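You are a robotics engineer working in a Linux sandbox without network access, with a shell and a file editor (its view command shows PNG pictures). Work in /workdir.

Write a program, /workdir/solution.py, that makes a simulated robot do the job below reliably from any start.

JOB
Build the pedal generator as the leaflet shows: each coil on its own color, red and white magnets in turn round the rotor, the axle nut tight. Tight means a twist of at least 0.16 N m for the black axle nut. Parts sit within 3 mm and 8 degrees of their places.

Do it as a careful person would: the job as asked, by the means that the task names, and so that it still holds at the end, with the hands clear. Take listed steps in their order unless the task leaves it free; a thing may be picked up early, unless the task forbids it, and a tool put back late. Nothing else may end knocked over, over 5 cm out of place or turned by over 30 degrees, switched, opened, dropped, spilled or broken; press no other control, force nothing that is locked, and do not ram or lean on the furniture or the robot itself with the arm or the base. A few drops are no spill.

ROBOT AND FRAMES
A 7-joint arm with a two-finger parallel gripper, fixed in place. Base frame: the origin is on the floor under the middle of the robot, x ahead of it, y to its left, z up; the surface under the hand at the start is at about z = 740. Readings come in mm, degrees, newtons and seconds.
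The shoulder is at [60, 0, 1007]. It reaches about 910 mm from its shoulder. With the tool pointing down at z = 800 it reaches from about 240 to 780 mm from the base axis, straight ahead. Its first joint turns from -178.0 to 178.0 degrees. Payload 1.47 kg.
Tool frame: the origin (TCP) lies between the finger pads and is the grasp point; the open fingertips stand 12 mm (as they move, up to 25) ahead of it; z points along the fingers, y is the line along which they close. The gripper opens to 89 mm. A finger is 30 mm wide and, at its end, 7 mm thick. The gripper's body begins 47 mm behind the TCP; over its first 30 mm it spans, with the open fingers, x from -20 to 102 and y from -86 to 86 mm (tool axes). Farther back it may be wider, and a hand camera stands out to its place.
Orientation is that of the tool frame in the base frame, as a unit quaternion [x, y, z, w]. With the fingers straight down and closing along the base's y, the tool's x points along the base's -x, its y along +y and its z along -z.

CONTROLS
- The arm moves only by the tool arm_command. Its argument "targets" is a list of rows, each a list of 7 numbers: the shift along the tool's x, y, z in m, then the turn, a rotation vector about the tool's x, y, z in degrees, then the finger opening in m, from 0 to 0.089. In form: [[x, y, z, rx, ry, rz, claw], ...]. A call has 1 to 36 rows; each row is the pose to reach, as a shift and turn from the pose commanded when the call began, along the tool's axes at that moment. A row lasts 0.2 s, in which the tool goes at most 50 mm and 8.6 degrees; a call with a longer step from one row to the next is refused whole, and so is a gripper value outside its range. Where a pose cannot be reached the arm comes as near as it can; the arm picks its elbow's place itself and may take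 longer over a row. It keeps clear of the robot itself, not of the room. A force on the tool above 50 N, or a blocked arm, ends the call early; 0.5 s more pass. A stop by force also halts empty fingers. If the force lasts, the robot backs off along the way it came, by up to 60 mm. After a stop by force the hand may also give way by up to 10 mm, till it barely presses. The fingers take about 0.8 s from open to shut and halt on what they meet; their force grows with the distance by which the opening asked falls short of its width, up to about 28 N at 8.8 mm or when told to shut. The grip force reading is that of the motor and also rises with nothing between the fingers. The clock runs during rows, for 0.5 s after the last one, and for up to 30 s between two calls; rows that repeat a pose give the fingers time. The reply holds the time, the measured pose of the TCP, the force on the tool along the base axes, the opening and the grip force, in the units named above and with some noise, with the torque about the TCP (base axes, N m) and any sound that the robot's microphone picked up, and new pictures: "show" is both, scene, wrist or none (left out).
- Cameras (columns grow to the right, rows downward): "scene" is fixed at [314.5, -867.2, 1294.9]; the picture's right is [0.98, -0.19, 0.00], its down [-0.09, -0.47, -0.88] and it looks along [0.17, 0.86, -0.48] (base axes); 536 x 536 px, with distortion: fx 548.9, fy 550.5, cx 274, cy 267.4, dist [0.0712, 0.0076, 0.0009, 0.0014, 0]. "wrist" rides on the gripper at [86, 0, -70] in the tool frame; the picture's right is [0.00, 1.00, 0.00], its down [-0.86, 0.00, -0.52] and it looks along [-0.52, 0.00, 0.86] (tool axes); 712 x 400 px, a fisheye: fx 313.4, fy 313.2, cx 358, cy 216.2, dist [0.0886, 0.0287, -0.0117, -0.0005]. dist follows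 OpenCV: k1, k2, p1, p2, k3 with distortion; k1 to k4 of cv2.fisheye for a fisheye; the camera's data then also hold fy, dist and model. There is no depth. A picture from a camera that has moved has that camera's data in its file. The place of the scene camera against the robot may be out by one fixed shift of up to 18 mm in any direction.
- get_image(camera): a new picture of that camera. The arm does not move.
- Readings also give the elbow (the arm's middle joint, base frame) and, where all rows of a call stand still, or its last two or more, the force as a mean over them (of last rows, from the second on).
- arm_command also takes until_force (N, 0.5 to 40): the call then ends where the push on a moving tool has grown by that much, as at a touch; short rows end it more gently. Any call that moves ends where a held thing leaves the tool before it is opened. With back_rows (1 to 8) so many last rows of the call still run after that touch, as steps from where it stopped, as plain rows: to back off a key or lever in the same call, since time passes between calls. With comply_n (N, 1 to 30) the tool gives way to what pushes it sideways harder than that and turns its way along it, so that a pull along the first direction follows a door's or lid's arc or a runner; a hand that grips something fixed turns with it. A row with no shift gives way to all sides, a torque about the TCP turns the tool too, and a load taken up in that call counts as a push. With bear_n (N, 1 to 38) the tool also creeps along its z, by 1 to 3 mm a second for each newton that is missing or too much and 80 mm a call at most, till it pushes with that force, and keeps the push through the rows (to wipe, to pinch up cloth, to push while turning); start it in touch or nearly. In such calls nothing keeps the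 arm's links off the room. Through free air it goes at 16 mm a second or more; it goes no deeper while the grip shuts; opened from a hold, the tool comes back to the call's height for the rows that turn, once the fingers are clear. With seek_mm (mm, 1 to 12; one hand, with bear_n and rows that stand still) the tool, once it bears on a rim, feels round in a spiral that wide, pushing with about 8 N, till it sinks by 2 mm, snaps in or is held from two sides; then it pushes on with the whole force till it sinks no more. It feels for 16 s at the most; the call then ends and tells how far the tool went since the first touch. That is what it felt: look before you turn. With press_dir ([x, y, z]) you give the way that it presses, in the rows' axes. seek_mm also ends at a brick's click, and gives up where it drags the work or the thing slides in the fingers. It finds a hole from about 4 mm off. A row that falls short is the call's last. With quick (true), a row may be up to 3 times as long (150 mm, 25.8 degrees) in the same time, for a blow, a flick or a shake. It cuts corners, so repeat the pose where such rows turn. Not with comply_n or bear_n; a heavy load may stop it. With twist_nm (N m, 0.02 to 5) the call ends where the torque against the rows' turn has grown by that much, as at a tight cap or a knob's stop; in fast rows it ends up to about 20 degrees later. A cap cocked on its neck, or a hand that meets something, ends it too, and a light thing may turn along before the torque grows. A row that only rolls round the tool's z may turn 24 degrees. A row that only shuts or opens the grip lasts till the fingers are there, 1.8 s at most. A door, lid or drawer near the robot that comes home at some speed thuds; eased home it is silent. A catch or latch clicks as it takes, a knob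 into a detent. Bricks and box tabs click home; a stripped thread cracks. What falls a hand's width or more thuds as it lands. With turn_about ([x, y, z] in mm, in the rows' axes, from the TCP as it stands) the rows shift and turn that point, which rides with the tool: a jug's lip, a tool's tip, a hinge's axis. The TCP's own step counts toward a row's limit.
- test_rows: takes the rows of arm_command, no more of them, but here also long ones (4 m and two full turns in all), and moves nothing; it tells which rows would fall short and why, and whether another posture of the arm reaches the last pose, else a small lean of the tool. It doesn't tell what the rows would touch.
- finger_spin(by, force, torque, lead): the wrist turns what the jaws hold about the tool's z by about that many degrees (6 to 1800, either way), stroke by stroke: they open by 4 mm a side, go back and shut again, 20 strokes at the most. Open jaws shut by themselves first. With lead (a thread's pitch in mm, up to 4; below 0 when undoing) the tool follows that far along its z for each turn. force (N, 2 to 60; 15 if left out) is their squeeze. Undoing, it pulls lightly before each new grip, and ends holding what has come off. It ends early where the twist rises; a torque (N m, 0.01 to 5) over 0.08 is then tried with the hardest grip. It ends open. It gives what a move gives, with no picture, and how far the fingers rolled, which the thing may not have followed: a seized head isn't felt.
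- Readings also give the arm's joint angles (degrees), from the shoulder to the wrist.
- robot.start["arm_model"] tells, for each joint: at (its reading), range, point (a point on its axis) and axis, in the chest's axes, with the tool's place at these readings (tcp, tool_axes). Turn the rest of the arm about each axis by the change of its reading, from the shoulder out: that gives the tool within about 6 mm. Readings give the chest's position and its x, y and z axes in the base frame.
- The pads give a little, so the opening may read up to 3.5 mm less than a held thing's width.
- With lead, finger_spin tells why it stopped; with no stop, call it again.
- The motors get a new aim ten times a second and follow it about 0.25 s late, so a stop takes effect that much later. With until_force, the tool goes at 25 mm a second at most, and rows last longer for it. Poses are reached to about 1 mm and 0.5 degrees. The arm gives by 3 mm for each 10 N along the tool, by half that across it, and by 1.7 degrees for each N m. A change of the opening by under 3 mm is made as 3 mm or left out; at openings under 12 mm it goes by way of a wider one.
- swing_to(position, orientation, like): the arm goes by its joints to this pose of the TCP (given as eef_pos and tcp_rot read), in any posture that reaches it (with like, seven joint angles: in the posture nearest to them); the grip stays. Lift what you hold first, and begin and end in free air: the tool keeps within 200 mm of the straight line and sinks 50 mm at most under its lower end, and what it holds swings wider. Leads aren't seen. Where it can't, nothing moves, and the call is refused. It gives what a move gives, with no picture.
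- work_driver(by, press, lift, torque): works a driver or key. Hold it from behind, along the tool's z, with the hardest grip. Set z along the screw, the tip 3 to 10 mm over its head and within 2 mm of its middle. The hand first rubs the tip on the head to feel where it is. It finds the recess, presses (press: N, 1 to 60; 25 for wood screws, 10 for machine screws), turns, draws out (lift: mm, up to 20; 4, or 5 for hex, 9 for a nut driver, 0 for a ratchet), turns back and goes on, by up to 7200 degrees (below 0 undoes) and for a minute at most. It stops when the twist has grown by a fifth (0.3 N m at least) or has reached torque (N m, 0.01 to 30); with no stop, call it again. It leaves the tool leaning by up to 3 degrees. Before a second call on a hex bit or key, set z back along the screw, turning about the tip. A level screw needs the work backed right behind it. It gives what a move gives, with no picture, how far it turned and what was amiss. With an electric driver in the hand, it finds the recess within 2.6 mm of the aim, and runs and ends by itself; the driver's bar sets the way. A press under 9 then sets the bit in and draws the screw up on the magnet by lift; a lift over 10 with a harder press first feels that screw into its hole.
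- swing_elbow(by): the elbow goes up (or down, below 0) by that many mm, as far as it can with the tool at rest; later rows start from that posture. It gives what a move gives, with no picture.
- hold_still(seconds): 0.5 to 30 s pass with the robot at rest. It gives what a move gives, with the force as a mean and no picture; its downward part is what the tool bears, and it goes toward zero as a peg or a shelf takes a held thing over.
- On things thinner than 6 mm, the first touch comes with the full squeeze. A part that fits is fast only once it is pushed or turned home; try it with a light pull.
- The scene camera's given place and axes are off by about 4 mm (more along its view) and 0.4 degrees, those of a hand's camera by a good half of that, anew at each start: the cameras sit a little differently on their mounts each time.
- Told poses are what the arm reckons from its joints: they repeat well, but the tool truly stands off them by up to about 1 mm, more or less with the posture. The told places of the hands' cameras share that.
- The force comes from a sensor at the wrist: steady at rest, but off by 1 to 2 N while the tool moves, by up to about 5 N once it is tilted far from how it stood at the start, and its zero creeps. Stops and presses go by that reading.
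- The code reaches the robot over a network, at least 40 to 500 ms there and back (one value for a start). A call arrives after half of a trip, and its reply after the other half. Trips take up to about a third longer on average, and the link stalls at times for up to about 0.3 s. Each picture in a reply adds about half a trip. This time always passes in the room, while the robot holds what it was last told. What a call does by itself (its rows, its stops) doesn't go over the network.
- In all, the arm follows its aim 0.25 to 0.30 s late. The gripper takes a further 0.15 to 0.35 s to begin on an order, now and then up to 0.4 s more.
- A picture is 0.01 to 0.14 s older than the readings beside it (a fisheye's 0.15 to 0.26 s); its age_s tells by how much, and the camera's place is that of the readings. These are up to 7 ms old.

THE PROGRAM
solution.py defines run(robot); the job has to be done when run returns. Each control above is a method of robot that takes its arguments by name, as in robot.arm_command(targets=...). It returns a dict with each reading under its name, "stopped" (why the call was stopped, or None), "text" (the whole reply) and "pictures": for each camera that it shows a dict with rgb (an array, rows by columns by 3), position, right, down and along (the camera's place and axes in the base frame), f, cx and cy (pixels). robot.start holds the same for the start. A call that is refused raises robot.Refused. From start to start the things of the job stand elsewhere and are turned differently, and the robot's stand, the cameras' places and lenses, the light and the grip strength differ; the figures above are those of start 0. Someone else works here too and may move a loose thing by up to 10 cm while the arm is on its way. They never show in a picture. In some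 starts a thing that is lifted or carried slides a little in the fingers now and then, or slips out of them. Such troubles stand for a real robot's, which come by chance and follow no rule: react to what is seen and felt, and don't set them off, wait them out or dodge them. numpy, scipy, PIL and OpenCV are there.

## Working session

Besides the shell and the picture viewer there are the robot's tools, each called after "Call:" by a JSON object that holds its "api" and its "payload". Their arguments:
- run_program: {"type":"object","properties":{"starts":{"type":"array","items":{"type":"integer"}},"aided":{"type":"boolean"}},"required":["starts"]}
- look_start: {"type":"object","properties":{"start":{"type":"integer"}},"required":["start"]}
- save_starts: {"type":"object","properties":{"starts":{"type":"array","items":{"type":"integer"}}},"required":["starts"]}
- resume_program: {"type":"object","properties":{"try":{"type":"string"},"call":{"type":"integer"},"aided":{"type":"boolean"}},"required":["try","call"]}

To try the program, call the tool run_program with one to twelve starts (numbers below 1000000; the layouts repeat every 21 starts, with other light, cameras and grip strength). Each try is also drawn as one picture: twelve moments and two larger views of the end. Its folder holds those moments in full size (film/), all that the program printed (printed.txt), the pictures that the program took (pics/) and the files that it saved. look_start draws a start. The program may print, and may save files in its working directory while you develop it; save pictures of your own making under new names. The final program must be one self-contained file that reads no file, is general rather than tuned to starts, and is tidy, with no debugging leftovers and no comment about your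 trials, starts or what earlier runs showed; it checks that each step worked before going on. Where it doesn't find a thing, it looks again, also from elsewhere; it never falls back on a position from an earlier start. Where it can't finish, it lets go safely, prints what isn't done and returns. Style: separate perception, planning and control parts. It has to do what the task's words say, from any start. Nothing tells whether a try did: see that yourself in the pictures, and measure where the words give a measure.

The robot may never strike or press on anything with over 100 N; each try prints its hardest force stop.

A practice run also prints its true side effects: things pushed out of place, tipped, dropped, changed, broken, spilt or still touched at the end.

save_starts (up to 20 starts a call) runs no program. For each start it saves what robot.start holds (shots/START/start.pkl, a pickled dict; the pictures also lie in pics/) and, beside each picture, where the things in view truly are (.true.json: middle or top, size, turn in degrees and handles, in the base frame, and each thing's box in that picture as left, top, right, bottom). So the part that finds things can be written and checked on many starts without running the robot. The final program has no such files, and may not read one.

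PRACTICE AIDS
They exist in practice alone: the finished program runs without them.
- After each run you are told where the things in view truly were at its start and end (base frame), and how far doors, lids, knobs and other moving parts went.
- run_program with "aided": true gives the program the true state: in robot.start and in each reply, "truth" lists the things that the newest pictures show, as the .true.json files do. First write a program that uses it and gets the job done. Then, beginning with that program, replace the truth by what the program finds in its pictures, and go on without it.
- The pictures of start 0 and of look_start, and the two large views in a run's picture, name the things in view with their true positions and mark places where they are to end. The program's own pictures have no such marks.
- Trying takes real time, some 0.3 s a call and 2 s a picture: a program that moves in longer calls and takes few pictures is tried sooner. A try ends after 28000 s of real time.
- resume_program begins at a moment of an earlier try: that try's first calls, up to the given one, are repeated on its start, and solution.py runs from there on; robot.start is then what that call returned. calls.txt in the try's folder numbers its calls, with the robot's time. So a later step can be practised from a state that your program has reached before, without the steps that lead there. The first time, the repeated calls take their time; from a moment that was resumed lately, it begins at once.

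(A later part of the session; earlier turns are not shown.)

```bash
cd /workdir/dev; sed -n 1260,1600p final.py
```

```text
    pick: np.ndarray
    gap: float


@dataclass(eq=False)
class Seat:
    """A part's place: its pose on the stator or the rotor, and how far above that it meets its post, pocket or hub."""
    kind: Kind
    base: Kind
    pose: np.ndarray
    entry: float
    drop: float = 0.0       # from how high it is let slide, where the fingers have no room

    @property
    def symmetry(self):
        """In how many turns the part fits; 0 if in any."""
        return self.kind.symmetry if self.base is ROTOR else 0


def plan_seats(scene, shoulder):
    """The places of all parts in the leaflet's order; the coils from the farthest post on."""
    inward = carry(invert(scene.stator.pose), shoulder)[:2]
    posts = sorted(zip(POSTS, scene.ring_colours()), key=lambda one: one[0] @ inward)
    plate, rotor = PLATE - TABLE, PLATE - TABLE + SLEEVE.height
    seats = [Seat(COILS[colour], STATOR, shift(*post, plate), POST_HEIGHT) for post, colour in posts]
    seats += [Seat(SLEEVE, STATOR, shift(z=plate), AXLE_TOP - plate, 13), Seat(ROTOR, STATOR, shift(z=rotor), AXLE_TOP - rotor)]
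    seats += [Seat(MAGNETS[k % 2], ROTOR, turn("z", 45 * k) @ shift(POCKET_RADIUS, 0, POCKET_FLOOR), POCKET_DEPTH) for k in range(8)]
    cover, bearing = POCKET_FLOOR + RED_MAGNET.height - 0.6, rotor + HUB_TOP
    seats += [Seat(kind, ROTOR, shift(z=z), HUB_TOP - z) for kind, z in ((COVER, cover), (PULLEY, cover + COVER.height))]
    return seats + [Seat(kind, STATOR, shift(z=z), AXLE_TOP - z) for kind, z in ((BEARING, bearing), (NUT, bearing + BEARING.height))]


@dataclass
class LeadIn:
    """How a close-fitting part is led in: tipped so that one corner or side dips in, slid to the wall there, and set upright."""
    pivot: np.ndarray
    tip: np.ndarray         # a rotation vector in degrees
    offsets: np.ndarray     # sideways: as it dips in, once it has slid, and once it is upright
    by_touch: bool = False  # whether the slide goes on till the wall is felt

    def pose(self, stage, depth):
        """The part's pose against its pose at the entry; stage 0 is dipped in, 1 slid, 2 upright and 3 back in the middle."""
        x, y = (np.interp(stage, range(4), [*column, 0]) for column in self.offsets.T)
        tipped = nudge(shift(*self.pivot), np.r_[0, 0, 0, np.radians(self.tip) * np.clip(2 - stage, 0, 1)])
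        return shift(x, y, -depth) @ tipped @ shift(*-self.pivot)


def lead_ins(kind):
    """The ways to lead a part in; none for those that have play or a chamfer to guide them."""
    if kind in MAGNETS:
        offsets = np.array([(-1.7, -1.7), (1.0, 1.0), (1.0, 2.3)])
        return [LeadIn(np.array([11 * x, 7 * y]), np.array([-10 * y, 7 * x, 0]), offsets * (x, y))
                for x, y in ((1, 1), (-1, -1), (1, -1), (-1, 1))]
    flats = regular_polygon(6, 1, 30) if kind in (COVER, PULLEY) else []
    return [LeadIn(16.3 * flat, 8 * np.cross(UP, (*flat, 0)), np.outer((3.8, -0.3, -1.8), flat), True) for flat in flats]


class Planner:
    def __init__(self, kinematics, scene):
        self.kinematics, self.scene = kinematics, scene
        self.round = 0          # how often the present seat has been tried; later rounds vary the grips
        self.failures = []      # the tool poses of picks that have failed

    def reach_costs(self, tools, width):
        """How awkward each tool pose is for the arm (infinite if it is out of reach), and the wrist's roll there."""
        above = [raised(tool, width, TRAVEL_FLOOR + 10, way_out(tool)) for tool in tools]
        joints, reached, points = self.kinematics.solve(np.array([*tools, *above]))
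        reached &= points[:, 3:, 2].min(1) > TABLE + 95
        for solid in self.scene.fixtures:
            reached &= solid.distance(points[:, 3:]).min(1) > 65
        reached &= np.abs(joints[:, 6]) < np.degrees(self.kinematics.limits[6, 1]) - 6
        rolls = joints[:len(tools), 6]
        return np.where(reached.reshape(2, -1).all(0), (rolls / 130) ** 4, np.inf), rolls

    def options(self, poses, grip, known, leeway=0.0):
        """The tool poses for the grip on these poses of a part that are in reach: (cost, roll, index), cheapest first."""
        tools = poses @ grip.tool
        fair = (tools[:, 2, 2] < -0.35) & (np.abs(tools[:, 2, 1]) < 0.7)
        fair &= (hand_corners(round(grip.width)) @ tools[:, 2, :3].T).min(0) + tools[:, 2, 3] > TABLE + 1.2 - leeway
        keys = {k: (k, grip.tool[:3, :3].tobytes()) for k in np.flatnonzero(fair)}
        new = [k for k in keys if keys[k] not in known]
        if new:
            known.update(zip([keys[k] for k in new], zip(*self.reach_costs(tools[new], grip.width))))
        return sorted((known[key][0] + 2 * abs(tools[k, 2, 1]), known[key][1], k) for k, key in keys.items() if known[key][0] < np.inf)

    @staticmethod
    def opens_freely(tool, width, gap, solids, leeway=0.0):
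        """Whether the hand, opened to the gap, gets to this pose and shuts there without touching anything else."""
        out = way_out(tool)
        return all(hand_clear(frame(out * back) @ tool, opening, solids, leeway)
                   for back, opening in ((0, width), (0, gap), (12, gap), (30, gap), (60, gap), (110, gap)))

    def regret(self, tool):
        """A cost for a pick that is much like one that has failed."""
        return 1.5 * sum(np.linalg.norm(tool[:3, 3] - one[:3, 3]) < 15 and abs(tool[:3, 1] @ one[:3, 1]) > 0.85 for one in self.failures)

    def transfer(self, part, origins, grips, goals, goal_costs):
        """The best way to take the part at one of the origins with one of the grips and put it at one of the goals, or None."""
        solids, wide = (self.scene.solids([part], margin) for margin in (0, 3))
        approaches = [(14, wide, 0), (8, wide, 0.5), (7, solids, 1.2)]      # the fingers' slack, what to keep off, and the cost
        origins, chance = np.array(origins), np.random.default_rng(self.round)
        known_picks, known_places, best, least = {}, {}, None, np.inf

        def price(grip):
            steepest = [-(poses @ grip.tool)[:, 2, 2].min() for poses in (origins, goals)]
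            own = grip.cost + np.clip(self.round - 2, 0, 2) * chance.random()
            return own + sum(np.arccos(np.clip(steepest, -1, 1))) if min(steepest) > 0.35 else np.inf

        for cost, grip in sorted(((price(grip), grip) for grip in grips), key=lambda one: one[0]):
            if cost + 0.3 >= least or cost == np.inf:
                break
            picks = self.options(origins, grip, known_picks)
            places = sorted(self.options(goals, grip, known_places), key=lambda one: one[0] + goal_costs[one[2]]) if picks else []
            for place_cost, roll, k in places:
                place_cost += cost + goal_costs[k]
                if place_cost < least and self.opens_freely(goals[k] @ grip.tool, grip.width, grip.width + 4, solids):
                    tries = [(place_cost + own + abs(turned - roll) / 400 + extra, origins[j] @ grip.tool, grip.width + slack, near)
                             for own, turned, j in picks for slack, near, extra in approaches]
                    for total, pick, gap, near in sorted(tries, key=lambda one: one[0]):
                        total += self.regret(pick)
                        if total < least and self.opens_freely(pick, grip.width, gap, near):
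                            least, best = total, Transfer(grip, pick, gap)
                    break
        return best

    def spare_spots(self, part):
        """Two spots of bare table within easy reach."""
        scene, shoulder = self.scene, self.kinematics.shoulder
        sector = shift(*shoulder[:2], TABLE + 4) @ turn("z", azimuth(scene.stator.centre - shoulder))
        radii, bearings = np.mgrid[280:640:15, -1.1:1.1:0.04].reshape(2, -1)
        spots = carry(sector, np.c_[radii * np.cos(bearings), radii * np.sin(bearings), 0 * radii])
        rooms = [solid.distance(spots) + 20 * (solid in scene.boards) for solid in scene.solids(without=[part])]
        rooms.append([cv2.pointPolygonTest(scene.table_edge, tuple(spot[:2]), True) for spot in spots])
        room = np.min(rooms, 0) - part.kind.radius
        cost = np.abs(radii - 430) / 10 + np.linalg.norm(spots - part.centre, axis=1) / 40 - np.minimum(room, 60)
        first = spots[cost.argmin()]
        return first, spots[np.where(np.linalg.norm(spots - first, axis=1) > 120, cost, np.inf).argmin()]

    def spare_goals(self, part):
        """Poses at spare spots with their costs: first upright ones, then ones on the side with the top to the robot."""
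        kind, spots = part.kind, self.spare_spots(part)
        tips = [("y", 0)] + [(axis, tip) for axis in ("xy" if kind in MAGNETS else "y") for tip in (15, -15) if part.tilt > 50]
        upright = [(turn("z", spin) @ turn(axis, tip), abs(tip) / 12) for spin in range(0, 360, 30) for axis, tip in tips]
        lying = [(turn("z", bearing) @ turn("y", -90) @ turn("z", spin), abs(abs(bearing) - 60) / 40)
                 for bearing in range(-90, 91, 30) for spin in range(0, 360, 90)]
        for attitudes in (upright, lying):
            goals = [resting(kind, frame(spot) @ turn("z", azimuth(spot - self.kinematics.shoulder)) @ attitude @ shift(z=-kind.height / 2), TABLE)
                     for spot in spots for attitude, _ in attitudes]
            yield np.array(goals), np.array([cost + 0.5 * second for second in (0, 1) for _, cost in attitudes])

    def seat_goals(self, seat):
        """The poses in which a part may be let go at its seat, and their costs: a magnet is best seen from outside."""
        kind, pose = seat.kind, frame(UP * seat.drop) @ self.scene.base(seat.base).pose @ seat.pose
        spins = np.arange(0, 360, 360 // seat.symmetry if seat.symmetry else 15)
        return np.array([pose @ turn("z", spin) for spin in spins]), 1.5 * (spins > 0) * (kind in MAGNETS)

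    def fetch(self, parts, seat):
        """One of the parts and a way to take it: straight to the seat if that can be done, else to a spare spot."""
        for part in parts:
            if part.tilt < 50 or part.kind.reversible:
                if transfer := self.transfer(part, like_poses(part.kind, part.pose), straight_grips(part.kind), *self.seat_goals(seat)):
                    return part, transfer
        for askew, part in product((False, True), parts):
            origins = rocked_poses(part) if askew else like_poses(part.kind, part.pose)
            for goals, costs in self.spare_goals(part):
                if transfer := self.transfer(part, origins, leaning_grips(part.kind), goals, costs):
                    return part, transfer
        return None, None

    def place(self, grip, choices, roll):
        """A tool pose that brings a part in this grip to a goal of the first choice (goals, costs) that has one, or None."""
        solids = self.scene.solids()
        for (goals, costs), leeway in product(choices, (0, 1.5)):
            options = self.options(goals, grip, {}, leeway)
            for _, k in sorted((cost + costs[k] + abs(turned - roll) / 400, k) for cost, turned, k in options):
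                if self.opens_freely(goals[k] @ grip.tool, grip.width, grip.width + 4, solids, leeway):
                    return goals[k] @ grip.tool

    def lead_ins(self, kind, entry, grip):
        """The ways to lead the held part in at this entry that the arm reaches."""
        ways = lead_ins(kind)
        reached = self.kinematics.solve([entry @ way.pose(0, 0) @ grip.tool for way in ways])[1] if ways else []
        return [way for way, fine in zip(ways, reached) if fine] or ways

    def route(self, start, end, roll, opening, load=()):
        """Poses on a clear way between two raised poses, with the wrist rolling by about this much."""
        shoulder = self.kinematics.shoulder * (1, 1, 0)
        least = min(340, *(np.linalg.norm((pose[:3, 3] - shoulder)[:2]) for pose in (start, end)))
        for pull, lift in ((0, 0), (40, 30), (90, 60), (150, 120)):
            poses = glide(start, end, 45 - pull / 6, roll)
            for k, pose in enumerate(poses[:-1]):
                outward, bulge = (pose[:3, 3] - shoulder) * (1, 1, 0), np.sin(np.pi * (k + 1) / len(poses))
                radius = max(least, np.linalg.norm(outward) - pull * bulge)
                pose = frame(unit(outward) * radius - outward + UP * lift * bulge) @ pose
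                lifted = raised(pose, opening, TRAVEL_FLOOR - 2, load=load)
                poses[k] = lifted if lifted[2, 3] > pose[2, 3] else pose
            if all(hand_clear(pose, opening, self.scene.fixtures) for pose in poses[:-1]):
                break
        return poses


# ======================================================================================================================
# Control
# ======================================================================================================================

class Trouble(Exception):
    """A step didn't go as planned."""


class Arm:
    """Moves the tool through poses in the base frame, and keeps the last readings."""

    def __init__(self, robot, scene):
        self.robot, self.scene, self.reading = robot, scene, robot.start
        self.kinematics = Kinematics(robot.start)
        self.claw, self.aim = WIDE, self.pose

    @property
    def pose(self):
        return frame(self.reading["eef_pos"], Rotation.from_quat(self.reading["tcp_rot"]).as_matrix())

    @property
    def opening(self):
        return self.reading["gripper_width"]

    @property
    def wrist_roll(self):
        return self.reading["joint angles"][6]

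    @property
    def wound_up(self):
        """By how much the first joint is off its angle in the plain posture; the robot lets it wander as the wrist rolls."""
        return abs(self.reading["joint angles"][0] - self.kinematics.solve(self.pose)[0][0, 0])

    def is_at(self, goal):
        miss = difference(self.pose, goal)
        return np.linalg.norm(miss[:3]) < 10 and np.degrees(np.linalg.norm(miss[3:])) < 6 and abs(self.reading["joint angles"][0]) < 165

    def roll_to(self, goal):
        """About how far the tool has to roll on its way to the goal so that the last joint stays within its range."""
        now, then = self.kinematics.solve([self.pose, goal])[0]
        return then[6] - (self.wrist_roll + wrap(now[6] - self.wrist_roll)) - wrap(then[0] - now[0])

    def follow(self, poses, claw=None, look=False, **options):
        """Runs through the poses; gives why the arm stopped early, if it did."""
        self.claw = self.claw if claw is None else float(np.clip(claw, 0, WIDE))
        steps = [self.aim]
        for pose in poses:
            steps += [pose] if within_row(steps[-1], pose) else glide(steps[-1], pose)
        steps = steps[1:] + [steps[-1]] * (2 if look else 0)
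        while steps:
            batch, steps = steps[:36], steps[36:]
            rows = [difference(invert(self.aim) @ pose, np.eye(4)) for pose in batch]
            rows = [[*row[:3] / 1000, *np.degrees(row[3:]), self.claw / 1000] for row in rows]
            self.reading = self.robot.arm_command(targets=np.array(rows).tolist(), show="wrist" if look and not steps else "none", **options)
            self.track(batch[-1], options)
            if self.reading["stopped"]:
                return self.reading["stopped"]
            if steps:
                steps = glide(self.aim, batch[-1])[:-1] + steps if not within_row(self.aim, steps[0]) else steps

    def track(self, goal, options):
        """Keeps up with the pose that the robot takes as commanded, from which the next rows count."""
        if self.reading["stopped"] and "until_force" in options:
            way = unit(goal[:3, 3] - self.aim[:3, 3])
            goal = frame(way * (way @ difference(self.pose, goal)[:3])) @ goal
        miss = difference(self.pose, goal)
        close = np.linalg.norm(miss[:3]) < 2 and np.degrees(np.linalg.norm(miss[3:])) < 0.8 and set(options) <= {"until_force"}
        self.aim = nudge(goal, 0.15 * miss) if close else self.pose

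    def swing(self, goal):
        """Goes to the goal by the joints, into the plain posture; tells whether the robot has allowed that."""
        try:
            self.reading = self.robot.swing_to(position=goal[:3, 3].tolist(), orientation=Rotation.from_matrix(goal[:3, :3]).as_quat().tolist(),
                                               like=self.kinematics.solve(goal)[0][0].tolist())
        except self.robot.Refused:
            return False
        self.aim = self.pose
        return True

    def spin(self, pitch, torque):
        """Screws down what is between the fingers for a while; tells whether it has come to a stop."""
        self.reading = self.robot.finger_spin(by=1800, force=15, torque=torque, lead=pitch)
        self.aim, self.claw = self.pose, self.opening
        return bool(self.reading["stopped"])

    def view(self):
        view = View(self.reading["pictures"]["wrist"], self.pose, self.opening)
        self.scene.add(view)
        return view


# Where the camera goes to see the table: ahead of and beside the stator, its height, its bearing and the hand's lean.
SURVEY = [(-110, 70, 260, 145, -5), (-150, 240, 290, 115, 24), (90, 320, 290, 70, 22), (100, 90, 280, 25, 12),
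          (-90, 0, 280, 0, 15), (60, -70, 270, -25, 28), (90, -320, 290, -70, 22), (-150, -240, 290, -115, 24),
          (-110, -70, 260, -145, -5)]
PITCH, TIGHT = 1.25, 0.16
PATIENCE = 1800             # seconds, after which a step that keeps failing is given up
FORCES = {NUT: 6, COVER: 10, PULLEY: 10}    # the push at which a part counts as stuck, where it is less than 15 N


class Builder:
    """Builds the generator step by step, and looks whether each step has worked."""

    def __init__(self, robot):
        self.scene = Scene()
        self.arm = Arm(robot, self.scene)
        self.planner = Planner(self.arm.kinematics, self.scene)
        self.shoulder = self.arm.kinematics.shoulder
        self.held = self.grip = self.first_grip = None
        self.tight = False
        self.lead = None    # where a part that has gone was last known, and the first view since

    @property
    def held_at(self):
        """The pose of the part in the fingers."""
        return self.arm.pose @ invert(self.grip.tool)

    # Moving

    def move(self, poses, claw=None, look=False, **options):
        """Runs through the poses; tells whether the arm stopped at a touch that was asked for."""
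        stopped = self.arm.follow(poses, claw, look, **options)
        if self.held and self.arm.opening < self.grip.width - 5:
            name, self.held, self.lead = self.held.kind.name, None, (self.arm.pose[:3, 3], len(self.scene.views))
            raise Trouble(f"the {name} has slipped out of the fingers")
        if stopped and not options:
            raise Trouble("the arm has met something")
        return bool(stopped)

    def hover(self, tool, opening):
        """The pose above this one from which the hand and its load can travel."""
        load = [carry(invert(self.grip.tool), self.held.kind.shape.edges[::5, 0])] if self.held else []
        return raised(tool, opening, TRAVEL_FLOOR, UP if self.held else way_out(tool), load), load

    def go_over(self, goal, claw=None, look=False):
        """Rises and goes over everything to the goal."""
        arm = self.arm
        top, load = self.hover(arm.aim, arm.opening)
        poses = [top] if top[2, 3] > arm.aim[2, 3] + 1 else []
        if poses and claw:
```

```bash
cd /workdir/dev; sed -n 1600,1930p final.py
```

```text
        if poses and claw:
            self.move([poses.pop()])
        self.move(poses + self.planner.route((*poses, arm.aim)[0], goal, arm.roll_to(goal), arm.opening, load), claw, look)

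    def unwind(self, goal):
        """Takes the hand high up near the base, and there the arm into the plain posture with the wrist as the goal needs it."""
        heading = azimuth(self.arm.aim[:3, 3] - self.shoulder)
        rest = shift(*self.shoulder[:2], TRAVEL_FLOOR + 150) @ turn("z", heading) @ shift(420)
        bearing = wrap(azimuth(self.arm.aim[:, 0]) - heading)
        self.go_over(rest @ hand_axes(bearing))
        for one in (-self.arm.kinematics.solve(goal)[0][0, 6], bearing, 0):
            if self.arm.swing(rest @ hand_axes(np.clip(one, -140, 140))):
                break

    def travel(self, goal, claw=None, slack=np.inf):
        """Goes to the goal and takes a view there. The arm is unwound if it is wound up beyond the slack or falls short."""
        for again in (False, True):
            if again or self.arm.wound_up > slack:
                self.unwind(goal)
            self.go_over(goal, claw, look=True)
            if self.arm.is_at(goal):
                break
        return self.arm.view()

    # Looking

    def look_from(self, camera):
        """Takes a view with the camera as near to this pose as the arm can bring it."""
        tool = camera @ frame(-CAMERA_SEAT)
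        outward = unit((tool[:3, 3] - self.shoulder) * (1, 1, 0))
        tools = [frame(outward * step) @ tool for step in sorted(range(-300, 200, 20), key=abs)]
        for one, reached in zip(tools, self.arm.kinematics.solve(tools)[1]):
            if reached and hand_clear(one, WIDE, self.scene.fixtures):
                return self.travel(one, None if self.held else WIDE)
        return self.scene.views[-1]

    def look_at(self, spot, bearing, close=False):
        stance = shift(80, 0, 235) @ hand_axes(0) if close else shift(0, 0, 290) @ hand_axes(0, 15)
        return self.look_from(shift(*spot[:2], TABLE) @ turn("z", azimuth(spot - self.shoulder) + bearing) @ stance)

    def look_around(self, centre, skew=0.0):
        side = -np.sign(self.arm.reading["joint angles"][6])
        centre = shift(*centre[:2], TABLE) @ turn("z", azimuth(centre - self.shoulder) + skew)
        for ahead, beside, height, bearing, lean in SURVEY:
            self.look_from(centre @ shift(ahead, side * beside, height) @ hand_axes(side * bearing, lean))

    def sight_stator(self, spots):
        """The stator's pose from the last view, or else from a view of one of these spots."""
        for spot in (None, *spots):
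            view = self.scene.views[-1] if spot is None else self.look_at(spot, 20)
            pose = self.scene.sight_stator(view, *WORKSPACE)
            if pose is not None:
                return pose
        raise Trouble("the stator is nowhere to be seen")

    def survey(self):
        scene = self.scene
        self.arm.view()
        centre = self.sight_stator([turn("z", bearing)[:3, 0] * 620 for bearing in (-10, -45, 25, -75)])[:3, 3]
        for skew in (0, 20, -20):
            self.look_around(centre, skew)
            if scene.stator or scene.calibrate(centre):
                scene.map_table()
                scene.find_parts(scene.views[-len(SURVEY):], *WORKSPACE)
                if not scene.missing():
                    break
        if not scene.stator:
            raise Trouble("the stator is nowhere to be seen")

    def track(self, seat, view, blockers=(), thorough=False):
        """Brings the generator's pose up to date; if it has been moved, looks for it anew and says so."""
        scene = self.scene
        if scene.track(view, seat.base is ROTOR, blockers, thorough):
            return True
        centre = scene.stator.centre
        self.look_at(centre, -30)
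        pose = levelled(self.sight_stator([centre + (*step, 0) for step in regular_polygon(3, 80)]))
        scene.displace(scene.stator, spun_towards(pose, scene.stator.pose, STATOR.symmetry))
        scene.track(scene.views[-1], seat.base is ROTOR, thorough=True)
        return False

    def search(self, seat):
        """Looks for a missing part where it was last known, and then all over the table; tells if it sits in its seat."""
        scene, kind, base, fallen = self.scene, seat.kind, self.scene.base(seat.base), {}
        (spot, first), self.lead = self.lead or (scene.stator.centre, len(scene.views)), None
        on_generator = np.linalg.norm((spot - scene.stator.centre)[:2]) < 150
        spot, side = scene.stator.centre if on_generator else spot, -np.sign(self.arm.wrist_roll) or 1
        views = [self.look_at(spot, side * bearing, close=True) for bearing in (110, 0, -110)]
        if on_generator:
            scene.track(views[1], seat.base is ROTOR, thorough=True)
            if (kind is not NUT or self.tight) and scene.seated(kind, base, base.pose @ seat.pose, views):
                return True
        scene.find_parts(scene.views[first:], spot - 250, spot + 250, SURE)
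        if kind in scene.missing():
            shaft = (base.pose @ seat.pose)[:3, 3] + np.outer(np.arange(0, seat.entry + 8, 12), UP)
            fallen[kind] = scene.fallen(kind, views, spot, shaft if on_generator else ())
            scene.adopt(kind, fallen[kind], views, SURE)
        if kind in scene.missing():
            self.look_around(scene.stator.centre, wrap(7.0 * len(scene.views), 50))
            scene.find_parts(scene.views[first:], *WORKSPACE, LIKELY, fallen)
        return False

    def fit_in_hand(self, view):
        """Takes the held part's pose in the fingers from a view."""
        kind, tool = self.held.kind, self.arm.pose
        before = tool @ invert(self.first_grip.tool)
        blockers = self.scene.blockers(None, before[:3, 3])
        self.held.pose = held_pose(kind, before, view, blockers)
        self.grip = Grip(invert(self.held.pose) @ tool, self.grip.width)
        if np.linalg.norm(difference(self.held.pose, before)[:3]) > 3:
            self.first_grip = self.grip

    # Handling

    def miss(self, part, why):
        """Gives up what is known of a loose part, so that it is sought anew."""
        self.scene.parts.remove(part)
        self.scene.misses.append(part)
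        self.lead = part.centre, len(self.scene.views)
        return Trouble(why)

    def pick(self, seat):
        scene, arm = self.scene, self.arm
        parts = sorted(scene.loose(seat.kind), key=lambda one: -one.since)
        if not parts:
            raise Trouble(f"no {seat.kind.name} is found")
        parts = [one for one in parts if one.astray] or parts
        part, transfer = self.planner.fetch(parts, seat)
        if not transfer:
            raise self.miss(parts[0], f"there is no way to take the {seat.kind.name}")
        for _ in range(3):
            view = self.travel(self.hover(transfer.pick, transfer.gap)[0], transfer.gap + 10, slack=70)
            if not scene.refit(part, view):
                raise self.miss(part, f"the {part.kind.name} isn't where it was")
            _, transfer = self.planner.fetch([part], seat)
            if not transfer:
                raise Trouble(f"the {part.kind.name} can't be taken as it lies")
            if np.degrees(np.linalg.norm(difference(transfer.pick, arm.pose)[3:])) < 40:
                break
        else:
            self.travel(self.hover(transfer.pick, transfer.gap)[0])
        pick, width = transfer.pick, transfer.grip.width
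        self.move([self.hover(pick, transfer.gap)[0], frame(way_out(pick) * 18) @ pick], transfer.gap)
        part.since = len(scene.views)
        if self.move([pick], until_force=8) and np.linalg.norm(difference(arm.pose, pick)[:3]) > 2.5:
            self.planner.failures.append(pick)
            raise self.miss(part, f"the fingers have met something on their way to the {part.kind.name}")
        self.move([arm.aim] * 2, 0)
        if abs(arm.opening - width) > 3.5:
            self.move([arm.aim] * 2, transfer.gap)
            raise self.miss(part, f"the fingers have not closed on the {part.kind.name} as they should")
        pose = pick @ invert(transfer.grip.tool)
        pose = pose if part.kind.small else spun_towards(pose, part.pose)
        scene.parts.remove(part)
        self.held = part
        self.grip = self.first_grip = Grip(invert(pose) @ arm.pose, width)

    def let_go(self, slack):
        """Opens the fingers, rises clear and takes a view."""
        part, self.held, arm = self.held, None, self.arm
        part.pose, part.since = self.held_at, len(self.scene.views)
        self.move([arm.aim] * 2, self.grip.width + slack)
        self.move([self.hover(arm.aim, arm.opening)[0]], look=True)
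        return part, arm.view()

    def put_aside(self):
        """Sets the held part down on a spare spot of the table."""
        choices = list(self.planner.spare_goals(self.held))
        choices += [(frame(UP * 4) @ goals, costs) for goals, costs in choices]
        for seen in (False, True):
            tool = self.planner.place(self.grip, choices, self.arm.wrist_roll)
            if tool is None:
                raise Trouble(f"there is no way to set the {self.held.kind.name} down")
            if not seen:
                choices.insert(0, (np.array([tool @ invert(self.grip.tool)]), [0]))
                self.fit_in_hand(self.travel(self.hover(tool, self.grip.width)[0]))
        top = self.hover(tool, self.grip.width)[0]
        self.move(self.planner.route(self.arm.aim, top, self.arm.roll_to(top), self.grip.width) + [frame(UP * 12) @ tool])
        self.move([frame(UP * height) @ tool for height in (4, 2, 0, -2, -4)], until_force=3)
        self.scene.parts.append(self.let_go(10)[0])

    def goal(self, seat, view, thorough=False):
        """The pose at which the held part is to be let go, from a view of it and of its seat."""
        self.held.pose = self.held_at
        if not self.track(seat, view, self.held.solids, thorough):
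            raise Trouble("the stator isn't where it was")
        goal = frame(UP * seat.drop) @ self.scene.base(seat.base).pose @ seat.pose
        return spun_towards(goal, self.held.pose, seat.symmetry)

    def feel_for_wall(self, dipped, slid):
        """Slides the held part from the one pose towards the other till it bears there; gives how far off that pose it is."""
        way = unit((slid - dipped)[:3, 3])
        for reach in (8, 2.5, 2.5):
            start = frame(difference(self.held_at, dipped)[:3] * (1, 1, 0)) @ dipped @ self.grip.tool
            self.move([frame(way * step) @ start for step in np.arange(0, reach, 0.8)], until_force=5)
            if np.linalg.norm(difference(self.arm.pose, start)[:2]) < 0.4:
                break
        return frame(difference(self.held_at, slid)[:3] * (1, 1, 0))

    def lead_in(self, way, entry):
        """Dips the held part in at the entry; gives the poses that take it upright into the hole."""
        self.move([entry @ way.pose(0, -4) @ self.grip.tool])
        self.move([entry @ way.pose(0, dip) @ self.grip.tool for dip in np.arange(-2, 7 if way.by_touch else 5, 1.2)], until_force=3)
        dip = -carry(invert(entry) @ self.held_at, (*way.pivot, 0))[2]
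        stages = [(stage, dip) for stage in (0.33, 0.67, 1, 1.25, 1.5, 1.75, 2)]
        if way.by_touch:
            entry = self.feel_for_wall(entry @ way.pose(0, dip), entry @ way.pose(1, dip)) @ entry
            stages = [(stage, dip - 0.8) for stage in (1.2, 1.4, 1.6, 1.8, 2)]
        return [entry @ way.pose(*stage) for stage in (*stages, (2, dip + 1.5), (2.5, dip + 3.5), (3, dip + 3.5))]

    def lower(self, seat, goal, attempt):
        """Brings the held part down into its seat; gives how far above the goal it has stopped."""
        entry = frame(UP * (seat.entry - seat.drop)) @ goal
        if ways := self.planner.lead_ins(seat.kind, entry, self.grip):
            *poses, middle = self.lead_in(ways[attempt % len(ways)], entry)
            poses.append(frame(UP * (goal[2, 3] - 2 - middle[2, 3])) @ middle)
        else:
            self.move([frame(UP * 3) @ entry @ self.grip.tool])
            poses = [entry if seat.kind is NUT else goal]
            poses += [] if seat.drop else [frame(UP * -3) @ poses[0]]
        self.move([pose @ self.grip.tool for pose in poses], until_force=FORCES.get(seat.kind, 15))
        return self.held_at[2, 3] - goal[2, 3]

    def insert(self, seat, tool):
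        """Puts the held part into its seat, in a new way each time that it sticks."""
        for attempt in range(5):
            view = self.travel(self.hover(tool, self.grip.width)[0])
            self.fit_in_hand(view)
            goal = self.goal(seat, view, thorough=attempt > 0)
            above = frame(UP * (seat.entry - seat.drop + 6)) @ goal @ self.grip.tool
            look = seat.base is ROTOR or attempt > 0
            self.move([frame(UP * (self.arm.aim[2, 3] - above[2, 3])) @ above, above], look=look)
            if look:
                goal = self.goal(seat, self.arm.view())
            if self.lower(seat, goal, attempt) < (seat.entry if seat.kind is NUT else 2.5):
                return
            tool = goal @ self.grip.tool
        self.put_aside()
        raise Trouble(f"the {seat.kind.name} doesn't go into its place")

    def start_nut(self):
        """Turns the held nut onto its thread with a light push."""
        nut = self.arm.aim @ invert(self.grip.tool)
        rolls = np.arange(0, min(200, 165 - self.arm.wrist_roll), 8)
        self.move([nut @ turn("z", -roll) @ self.grip.tool for roll in (0, *rolls[1:])], bear_n=5)

    def tighten(self):
        """Screws the nut down as long as it sinks, and tries its twist; then the hand rises and takes a view."""
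        arm, part, self.held = self.arm, self.held, None
        self.move([arm.aim] * 2, self.grip.width + 10)
        centred = shift(*self.scene.stator.centre[:2], arm.pose[2, 3]) @ hand_axes(azimuth(arm.pose[:, 0]))
        self.move([centred])
        for _ in range(5):
            height = arm.pose[2, 3]
            if arm.spin(PITCH, 1.6 * TIGHT):
                self.move([arm.aim] * 2, 0)
                self.tight = self.move([arm.aim @ turn("z", roll) for roll in np.arange(0.7, 20, 0.7)], twist_nm=1.25 * TIGHT)
                self.move([arm.aim] * 2, self.grip.width + 14)
            if self.tight or not centred[2, 3] - 11 < arm.pose[2, 3] < height - PITCH:
                break
        self.move([self.hover(arm.aim, arm.opening)[0]], look=True)
        return part, arm.view()

    def confirm(self, seat, part, view):
        """Checks that the part sits in its seat, and that the nut is tight."""
        base, self.lead = self.scene.base(seat.base), (part.centre, len(self.scene.views))
        if seat.kind is NUT and not self.tight:
            raise Trouble("the nut doesn't come tight")
        in_view = self.track(seat, view, part.solids)
        if not in_view or not self.scene.seated(seat.kind, base, spun_towards(base.pose @ seat.pose, part.pose, seat.symmetry), [view]):
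            raise Trouble(f"the {seat.kind.name} isn't seen in its place")
        self.lead = None

    def fit(self, seat):
        """Fetches a part and puts it into this seat."""
        for attempt in range(20):
            self.planner.round = attempt
            try:
                if not self.held:
                    if (self.lead or not self.scene.loose(seat.kind)) and self.search(seat):
                        return
                    self.pick(seat)
                    if seat.kind is NUT and self.scene.on_axle(self.held):
                        return self.confirm(seat, *self.tighten())
                roll = -100 if seat.kind is NUT else self.arm.wrist_roll
                tool = self.planner.place(self.grip, [self.planner.seat_goals(seat)], roll) if self.grip.straight else None
                if tool is None:
                    self.put_aside()
                    continue
                self.insert(seat, tool)
                if seat.kind is not NUT:
                    return self.confirm(seat, *self.let_go(4))
                self.start_nut()
                return self.confirm(seat, *self.tighten())
            except Trouble as trouble:
                if self.arm.reading["time_s"] > PATIENCE:
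                    raise
                print(f"Trying again: {trouble}.")
        raise Trouble(f"the {seat.kind.name} could not be fitted")

    def withdraw(self):
        """Sets down what is still in the hand, and takes the hand clear."""
        arm = self.arm
        if self.held:
            with suppress(Trouble):
                self.put_aside()
        if self.held:
            self.move([frame(UP * (TABLE - arm.aim[2, 3])) @ arm.aim], until_force=4)
            self.let_go(10)
        top = self.hover(arm.aim, arm.opening)[0]
        arm.follow([frame(UP * (max(top[2, 3] - arm.aim[2, 3], 0) + 60)) @ arm.aim])


def run(robot):
    builder, undone = Builder(robot), [kind.name for kind in LOOSE_KINDS]
    try:
        builder.survey()
        seats = plan_seats(builder.scene, builder.shoulder)
        undone = [seat.kind.name for seat in seats]
        for seat in seats:
            builder.fit(seat)
            undone.pop(0)
        print("The generator is built, and its nut is tight.")
    except Exception as trouble:    # whatever has gone wrong, the hand is to let go safely
        print(f"Stopped: {trouble}. Not done: {', '.join(undone)}.")
    with suppress(Trouble, robot.Refused):
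        builder.withdraw()
```

Call:
{"api": "run_program", "payload": {"starts": [43]}}

```text
start 43: the program ran to its end; ended at 734 s after 284 calls; force stops 0; side effects: none; picture: runs/039_start43/film.png
truly, at the start (base frame, mm): stator plate middle [410.0, -415.0, 794.0], turned -139.0 degrees; yellow coil middle [462.0, -281.0, 758.0], turned -162.0 degrees; green coil middle [647.0, -208.0, 758.0], turned -135.0 degrees; blue coil middle [624.0, -471.0, 756.0], turned -119.0 degrees; yellow coil middle [442.0, -199.0, 750.0], turned -160.0 degrees; green coil middle [489.0, -173.0, 750.0], turned -52.0 degrees; blue coil middle [686.0, -96.0, 750.0], turned -88.0 degrees; brass axle sleeve middle [530.0, -372.0, 759.0], turned -21.0 degrees; magnet rotor middle [699.0, -343.0, 774.0], turned 138.0 degrees; north magnet middle [371.0, -546.0, 748.0], turned -63.0 degrees; south magnet middle [267.0, -466.0, 756.0], turned -104.0 degrees; north magnet middle [261.0, -583.0, 756.0], turned -162.0 degrees; south magnet middle [219.0, -633.0, 756.0], turned -45.0 degrees; north magnet middle [93.0, -536.0, 748.0], turned 122.0 degrees; south magnet middle [262.0, -517.0, 756.0], turned -135.0 degrees; north magnet middle [149.0, -621.0, 756.0], turned 48.0 degrees
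truly, at the end (base frame, mm): stator plate middle [410.0, -415.0, 794.0], turned -139.0 degrees; blue coil middle [367.0, -400.0, 763.0], turned -122.0 degrees; yellow coil middle [375.0, -445.0, 763.0], turned 146.0 degrees; magnet rotor middle [410.0, -415.0, 800.0], turned 132.0 degrees; south magnet middle [364.0, -413.0, 786.0], turned 176.0 degrees; north magnet middle [375.0, -446.0, 786.0], turned -138.0 degrees; steel keeper disc middle [410.0, -416.0, 802.0], turned -168.0 degrees; teal drive pulley middle [410.0, -415.0, 817.0], turned -106.0 degrees; thrust bearing middle [410.0, -415.0, 830.0], turned 149.0 degrees; black axle nut middle [410.0, -415.0, 843.0], turned 169.0 degrees; coil kit board middle [622.0, -290.0, 744.0], turned -135.0 degrees; magnet kit board middle [269.0, -643.0, 744.0], turned -135.0 degrees; pedal generator leaflet middle [659.0, -642.0, 873.0], turned -135.0 degrees
The generator is built, and its nut is tight.
```

View /workdir/runs/039_start43/film.png

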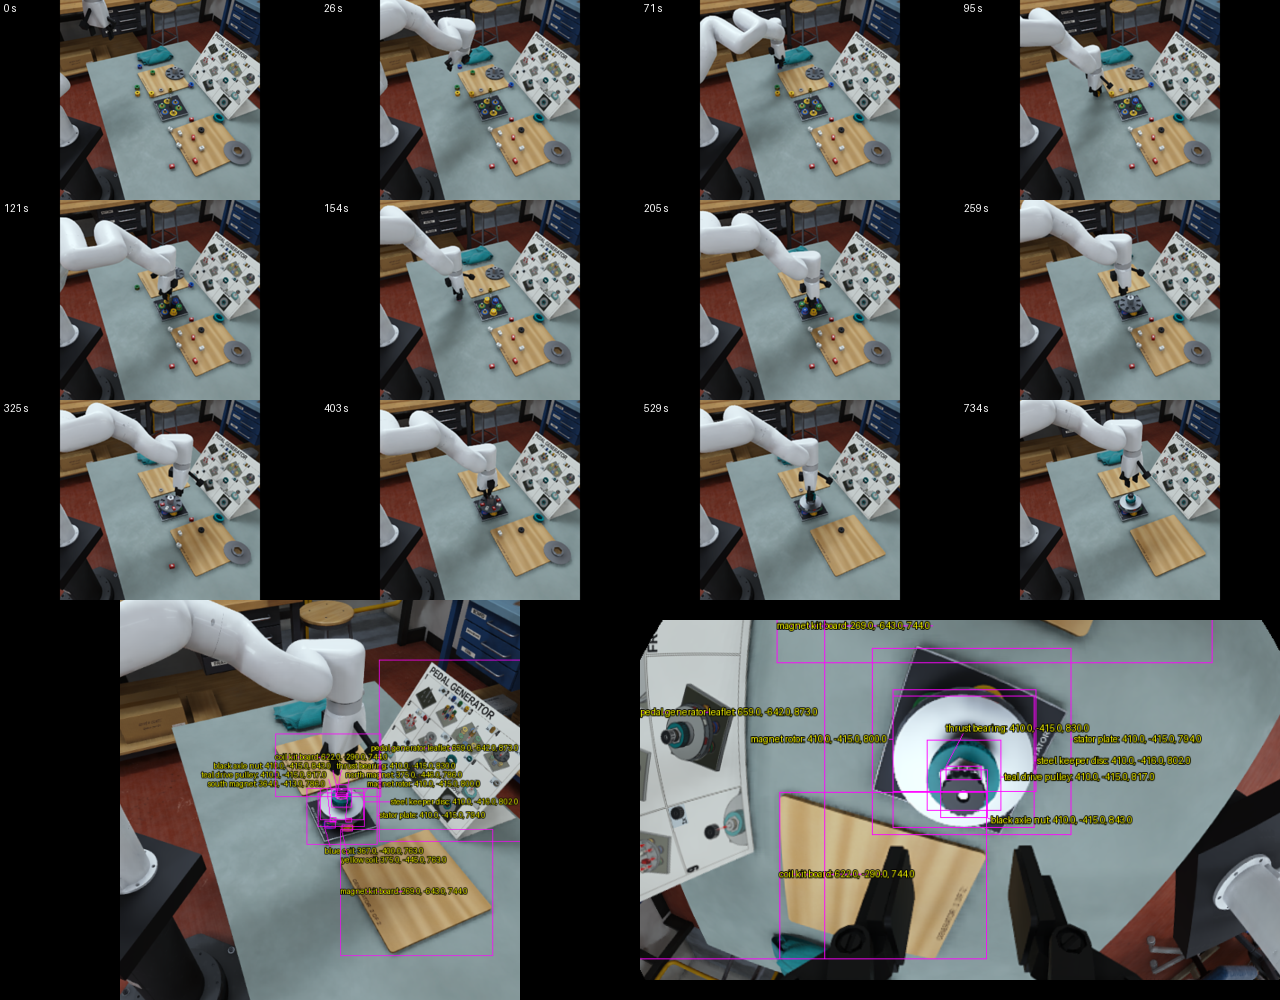

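```bash
cat /workdir/runs/039_start43/printed.txt; ls /workdir/runs/039_start43
```

```text
The generator is built, and its nut is tight.
calls.txt
film
film.png
pics
printed.txt
solution.py
```

Call:
{"api": "run_program", "payload": {"starts": [44,47]}}

```text
start 44: the program ran to its end; ended at 750 s after 277 calls; force stops 0; side effects: none; picture: runs/040_start44/film.png
truly, at the start (base frame, mm): stator plate middle [382.0, -392.0, 794.0], turned 53.0 degrees; yellow coil middle [615.0, -239.0, 758.0], turned 152.0 degrees; green coil middle [654.0, -457.0, 755.0], turned -32.0 degrees; blue coil middle [637.0, -189.0, 758.0], turned 61.0 degrees; yellow coil middle [542.0, -244.0, 758.0], turned 32.0 degrees; green coil middle [388.0, -155.0, 750.0], turned -111.0 degrees; blue coil middle [672.0, -124.0, 750.0], turned -158.0 degrees; brass axle sleeve middle [504.0, -342.0, 759.0], turned 129.0 degrees; magnet rotor middle [726.0, -312.0, 774.0], turned 123.0 degrees; north magnet middle [310.0, -542.0, 756.0], turned 172.0 degrees; south magnet middle [263.0, -449.0, 748.0], turned -124.0 degrees; north magnet middle [306.0, -612.0, 756.0], turned 130.0 degrees; south magnet middle [219.0, -633.0, 756.0], turned -45.0 degrees; north magnet middle [114.0, -462.0, 748.0], turned -159.0 degrees; south magnet middle [171.0, -429.0, 748.0], turned -160.0 degrees; north magnet middle [199.0, -589.0, 756.0], turned -156.0 degrees
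truly, at the end (base frame, mm): stator plate middle [382.0, -392.0, 794.0], turned 53.0 degrees; blue coil middle [336.0, -387.0, 763.0], turned 12.0 degrees; magnet rotor middle [382.0, -392.0, 800.0], turned 95.0 degrees; steel keeper disc middle [381.0, -392.0, 802.0], turned -145.0 degrees; teal drive pulley middle [382.0, -392.0, 817.0], turned -25.0 degrees; thrust bearing middle [382.0, -392.0, 830.0], turned 139.0 degrees; black axle nut middle [382.0, -392.0, 843.0], turned 112.0 degrees; coil kit board middle [622.0, -290.0, 744.0], turned -135.0 degrees; magnet kit board middle [269.0, -643.0, 744.0], turned -135.0 degrees; pedal generator leaflet middle [636.0, -664.0, 873.0], turned -134.0 degrees
The generator is built, and its nut is tight.

start 47: the program ran to its end; ended at 703 s after 270 calls; force stops 0; side effects: none; picture: runs/040_start47/film.png
truly, at the start (base frame, mm): stator plate middle [502.0, -115.0, 794.0], turned -83.0 degrees; yellow coil middle [555.0, 135.0, 758.0], turned -90.0 degrees; green coil middle [723.0, 2.0, 755.0], turned -64.0 degrees; blue coil middle [469.0, 0.0, 755.0], turned 161.0 degrees; yellow coil middle [356.0, 62.0, 750.0], turned 85.0 degrees; green coil middle [475.0, 89.0, 758.0], turned -161.0 degrees; blue coil middle [501.0, 253.0, 758.0], turned 58.0 degrees; brass axle sleeve middle [619.0, 11.0, 759.0], turned 97.0 degrees; magnet rotor middle [655.0, 187.0, 774.0], turned -78.0 degrees; north magnet middle [712.0, -230.0, 748.0], turned -170.0 degrees; south magnet middle [569.0, -278.0, 756.0], turned -47.0 degrees; north magnet middle [553.0, -449.0, 756.0], turned -90.0 degrees; south magnet middle [485.0, -226.0, 748.0], turned -39.0 degrees; north magnet middle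 [471.0, -448.0, 756.0], turned 170.0 degrees; south magnet middle [424.0, -296.0, 748.0], turned 165.0 degrees; north magnet middle [422.0, -377.0, 748.0], turned 130.0 degrees
truly, at the end (base frame, mm): stator plate middle [502.0, -115.0, 794.0], turned -83.0 degrees; yellow coil middle [508.0, -161.0, 763.0], turned -152.0 degrees; green coil middle [460.0, -97.0, 763.0], turned 33.0 degrees; blue coil middle [465.0, -143.0, 763.0], turned 139.0 degrees; magnet rotor middle [502.0, -115.0, 800.0], turned -111.0 degrees; north magnet middle [486.0, -158.0, 786.0], turned -111.0 degrees; south magnet middle [460.0, -134.0, 786.0], turned -156.0 degrees; steel keeper disc middle [503.0, -115.0, 802.0], turned 9.0 degrees; teal drive pulley middle [503.0, -115.0, 817.0], turned -51.0 degrees; thrust bearing middle [502.0, -115.0, 830.0], turned -23.0 degrees; black axle nut middle [502.0, -115.0, 843.0], turned -15.0 degrees; magnet kit board middle [595.0, -365.0, 744.0], turned -90.0 degrees; coil kit board middle [595.0, 135.0, 744.0], turned -90.0 degrees; pedal generator leaflet middle [866.0, -83.0, 873.0], turned -90.0 degrees
The generator is built, and its nut is tight.
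```

View /workdir/runs/040_start44/film.png

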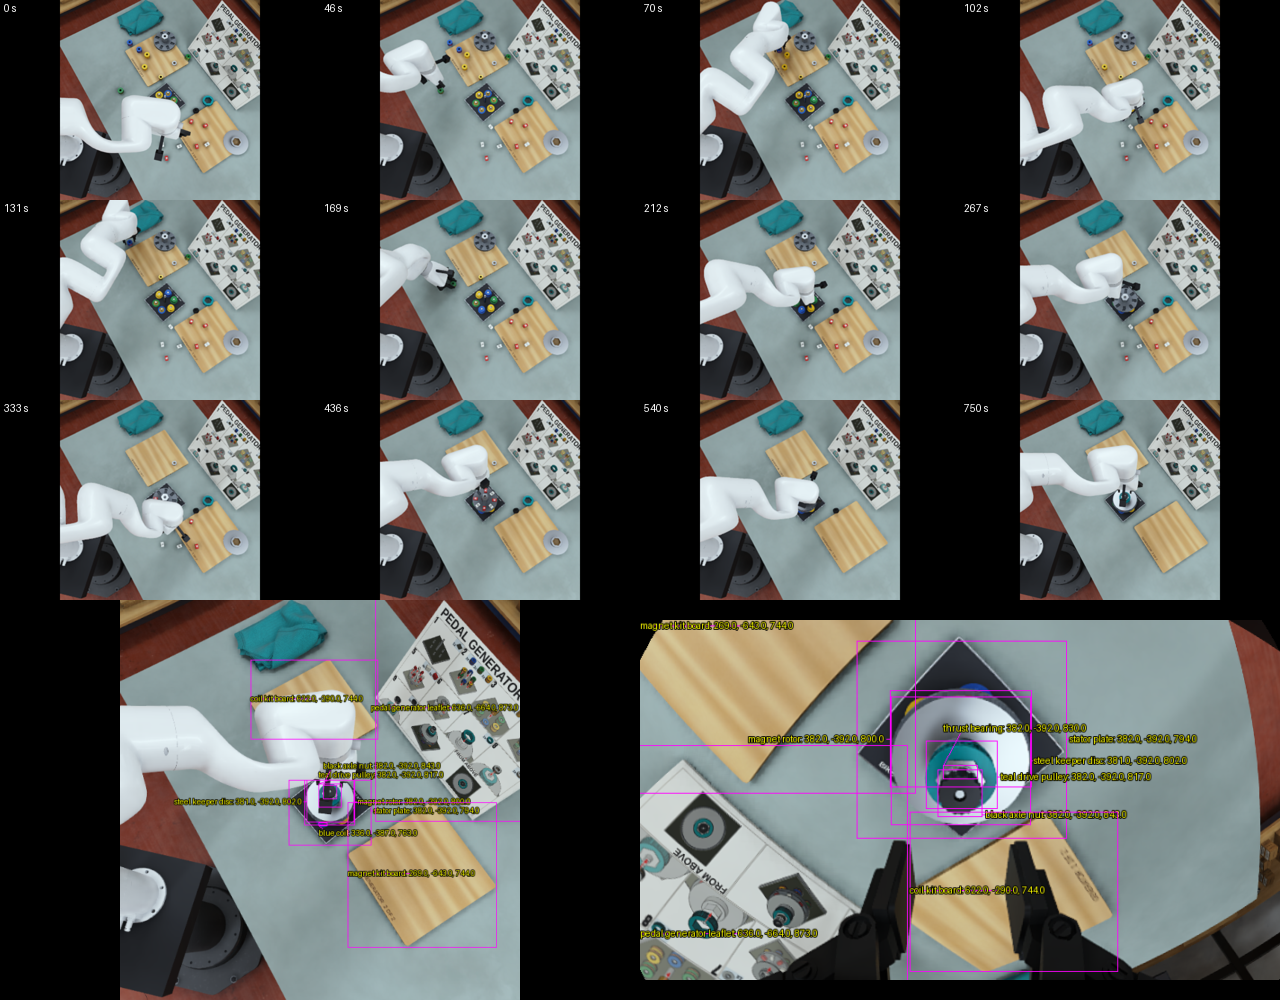

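View /workdir/runs/040_start47/film.png

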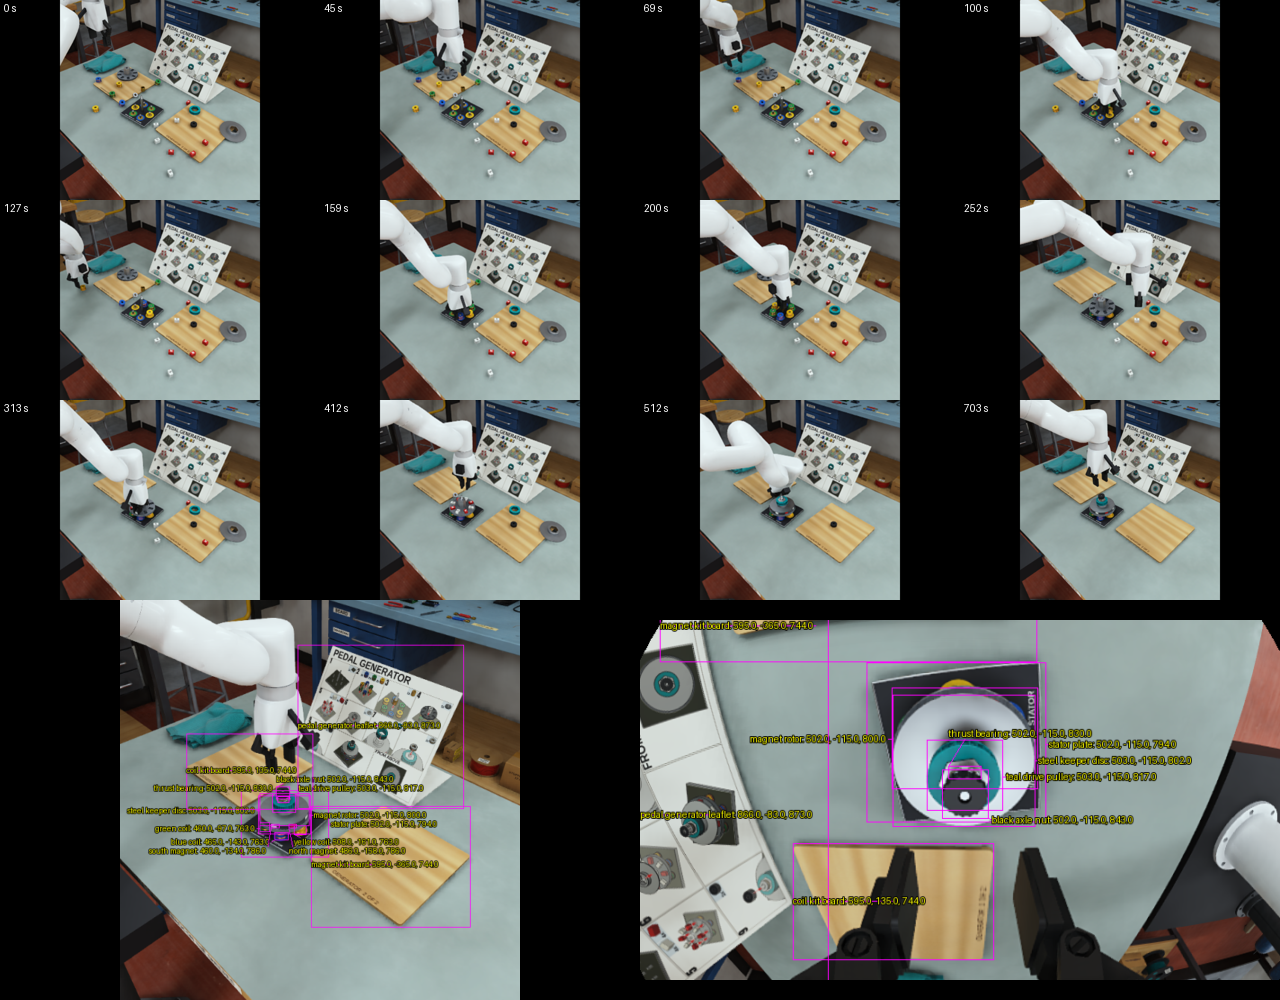

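```bash
ls -la --time-style=full-iso /workdir/runs/040_start44 /workdir/runs/040_start47; tail -12 /workdir/runs/040_start47/calls.txt | cut -c1-250; nproc
```

```text
/workdir/runs/040_start44:
total 1336
drwxr-xr-x  4 agent agent    4096 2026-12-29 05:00:09.493653335 +0000 .
drwxr-xr-x 58 agent agent    4096 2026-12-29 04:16:05.845772058 +0000 ..
-rw-r--r--  1 agent agent    6500 1970-01-01 00:00:00.000000000 +0000 calls.txt
drwxr-xr-x  2 agent agent    4096 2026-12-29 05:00:09.445653337 +0000 film
-rw-r--r--  1 agent agent 1226970 1970-01-01 00:00:00.000000000 +0000 film.png
drwxr-xr-x  2 agent agent   12288 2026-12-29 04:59:17.327092078 +0000 pics
-rw-r--r--  1 agent agent      46 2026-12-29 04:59:17.529655668 +0000 printed.txt
-rw-r--r--  1 agent agent  101285 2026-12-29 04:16:05.175775222 +0000 solution.py

/workdir/runs/040_start47:
total 1328
drwxr-xr-x  4 agent agent    4096 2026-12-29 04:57:46.449659759 +0000 .
drwxr-xr-x 58 agent agent    4096 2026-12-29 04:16:05.845772058 +0000 ..
-rw-r--r--  1 agent agent    6327 1970-01-01 00:00:00.000000000 +0000 calls.txt
drwxr-xr-x  2 agent agent    4096 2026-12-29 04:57:46.369659762 +0000 film
-rw-r--r--  1 agent agent 1218977 1970-01-01 00:00:00.000000000 +0000 film.png
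drwxr-xr-x  2 agent agent   12288 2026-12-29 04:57:11.935770490 +0000 pics
-rw-r--r--  1 agent agent      46 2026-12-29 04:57:12.169661298 +0000 printed.txt
-rw-r--r--  1 agent agent  101285 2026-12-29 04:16:05.855637938 +0000 solution.py
259 537.5 s arm_command
260 543.1 s arm_command
261 544.9 s arm_command
262 545.8 s arm_command
263 609.5 s finger_spin
264 670.9 s finger_spin
265 696.1 s finger_spin
266 697.8 s arm_command
267 698.9 s arm_command
268 700.3 s arm_command
269 701.5 s arm_command
270 702.8 s arm_command
2
```

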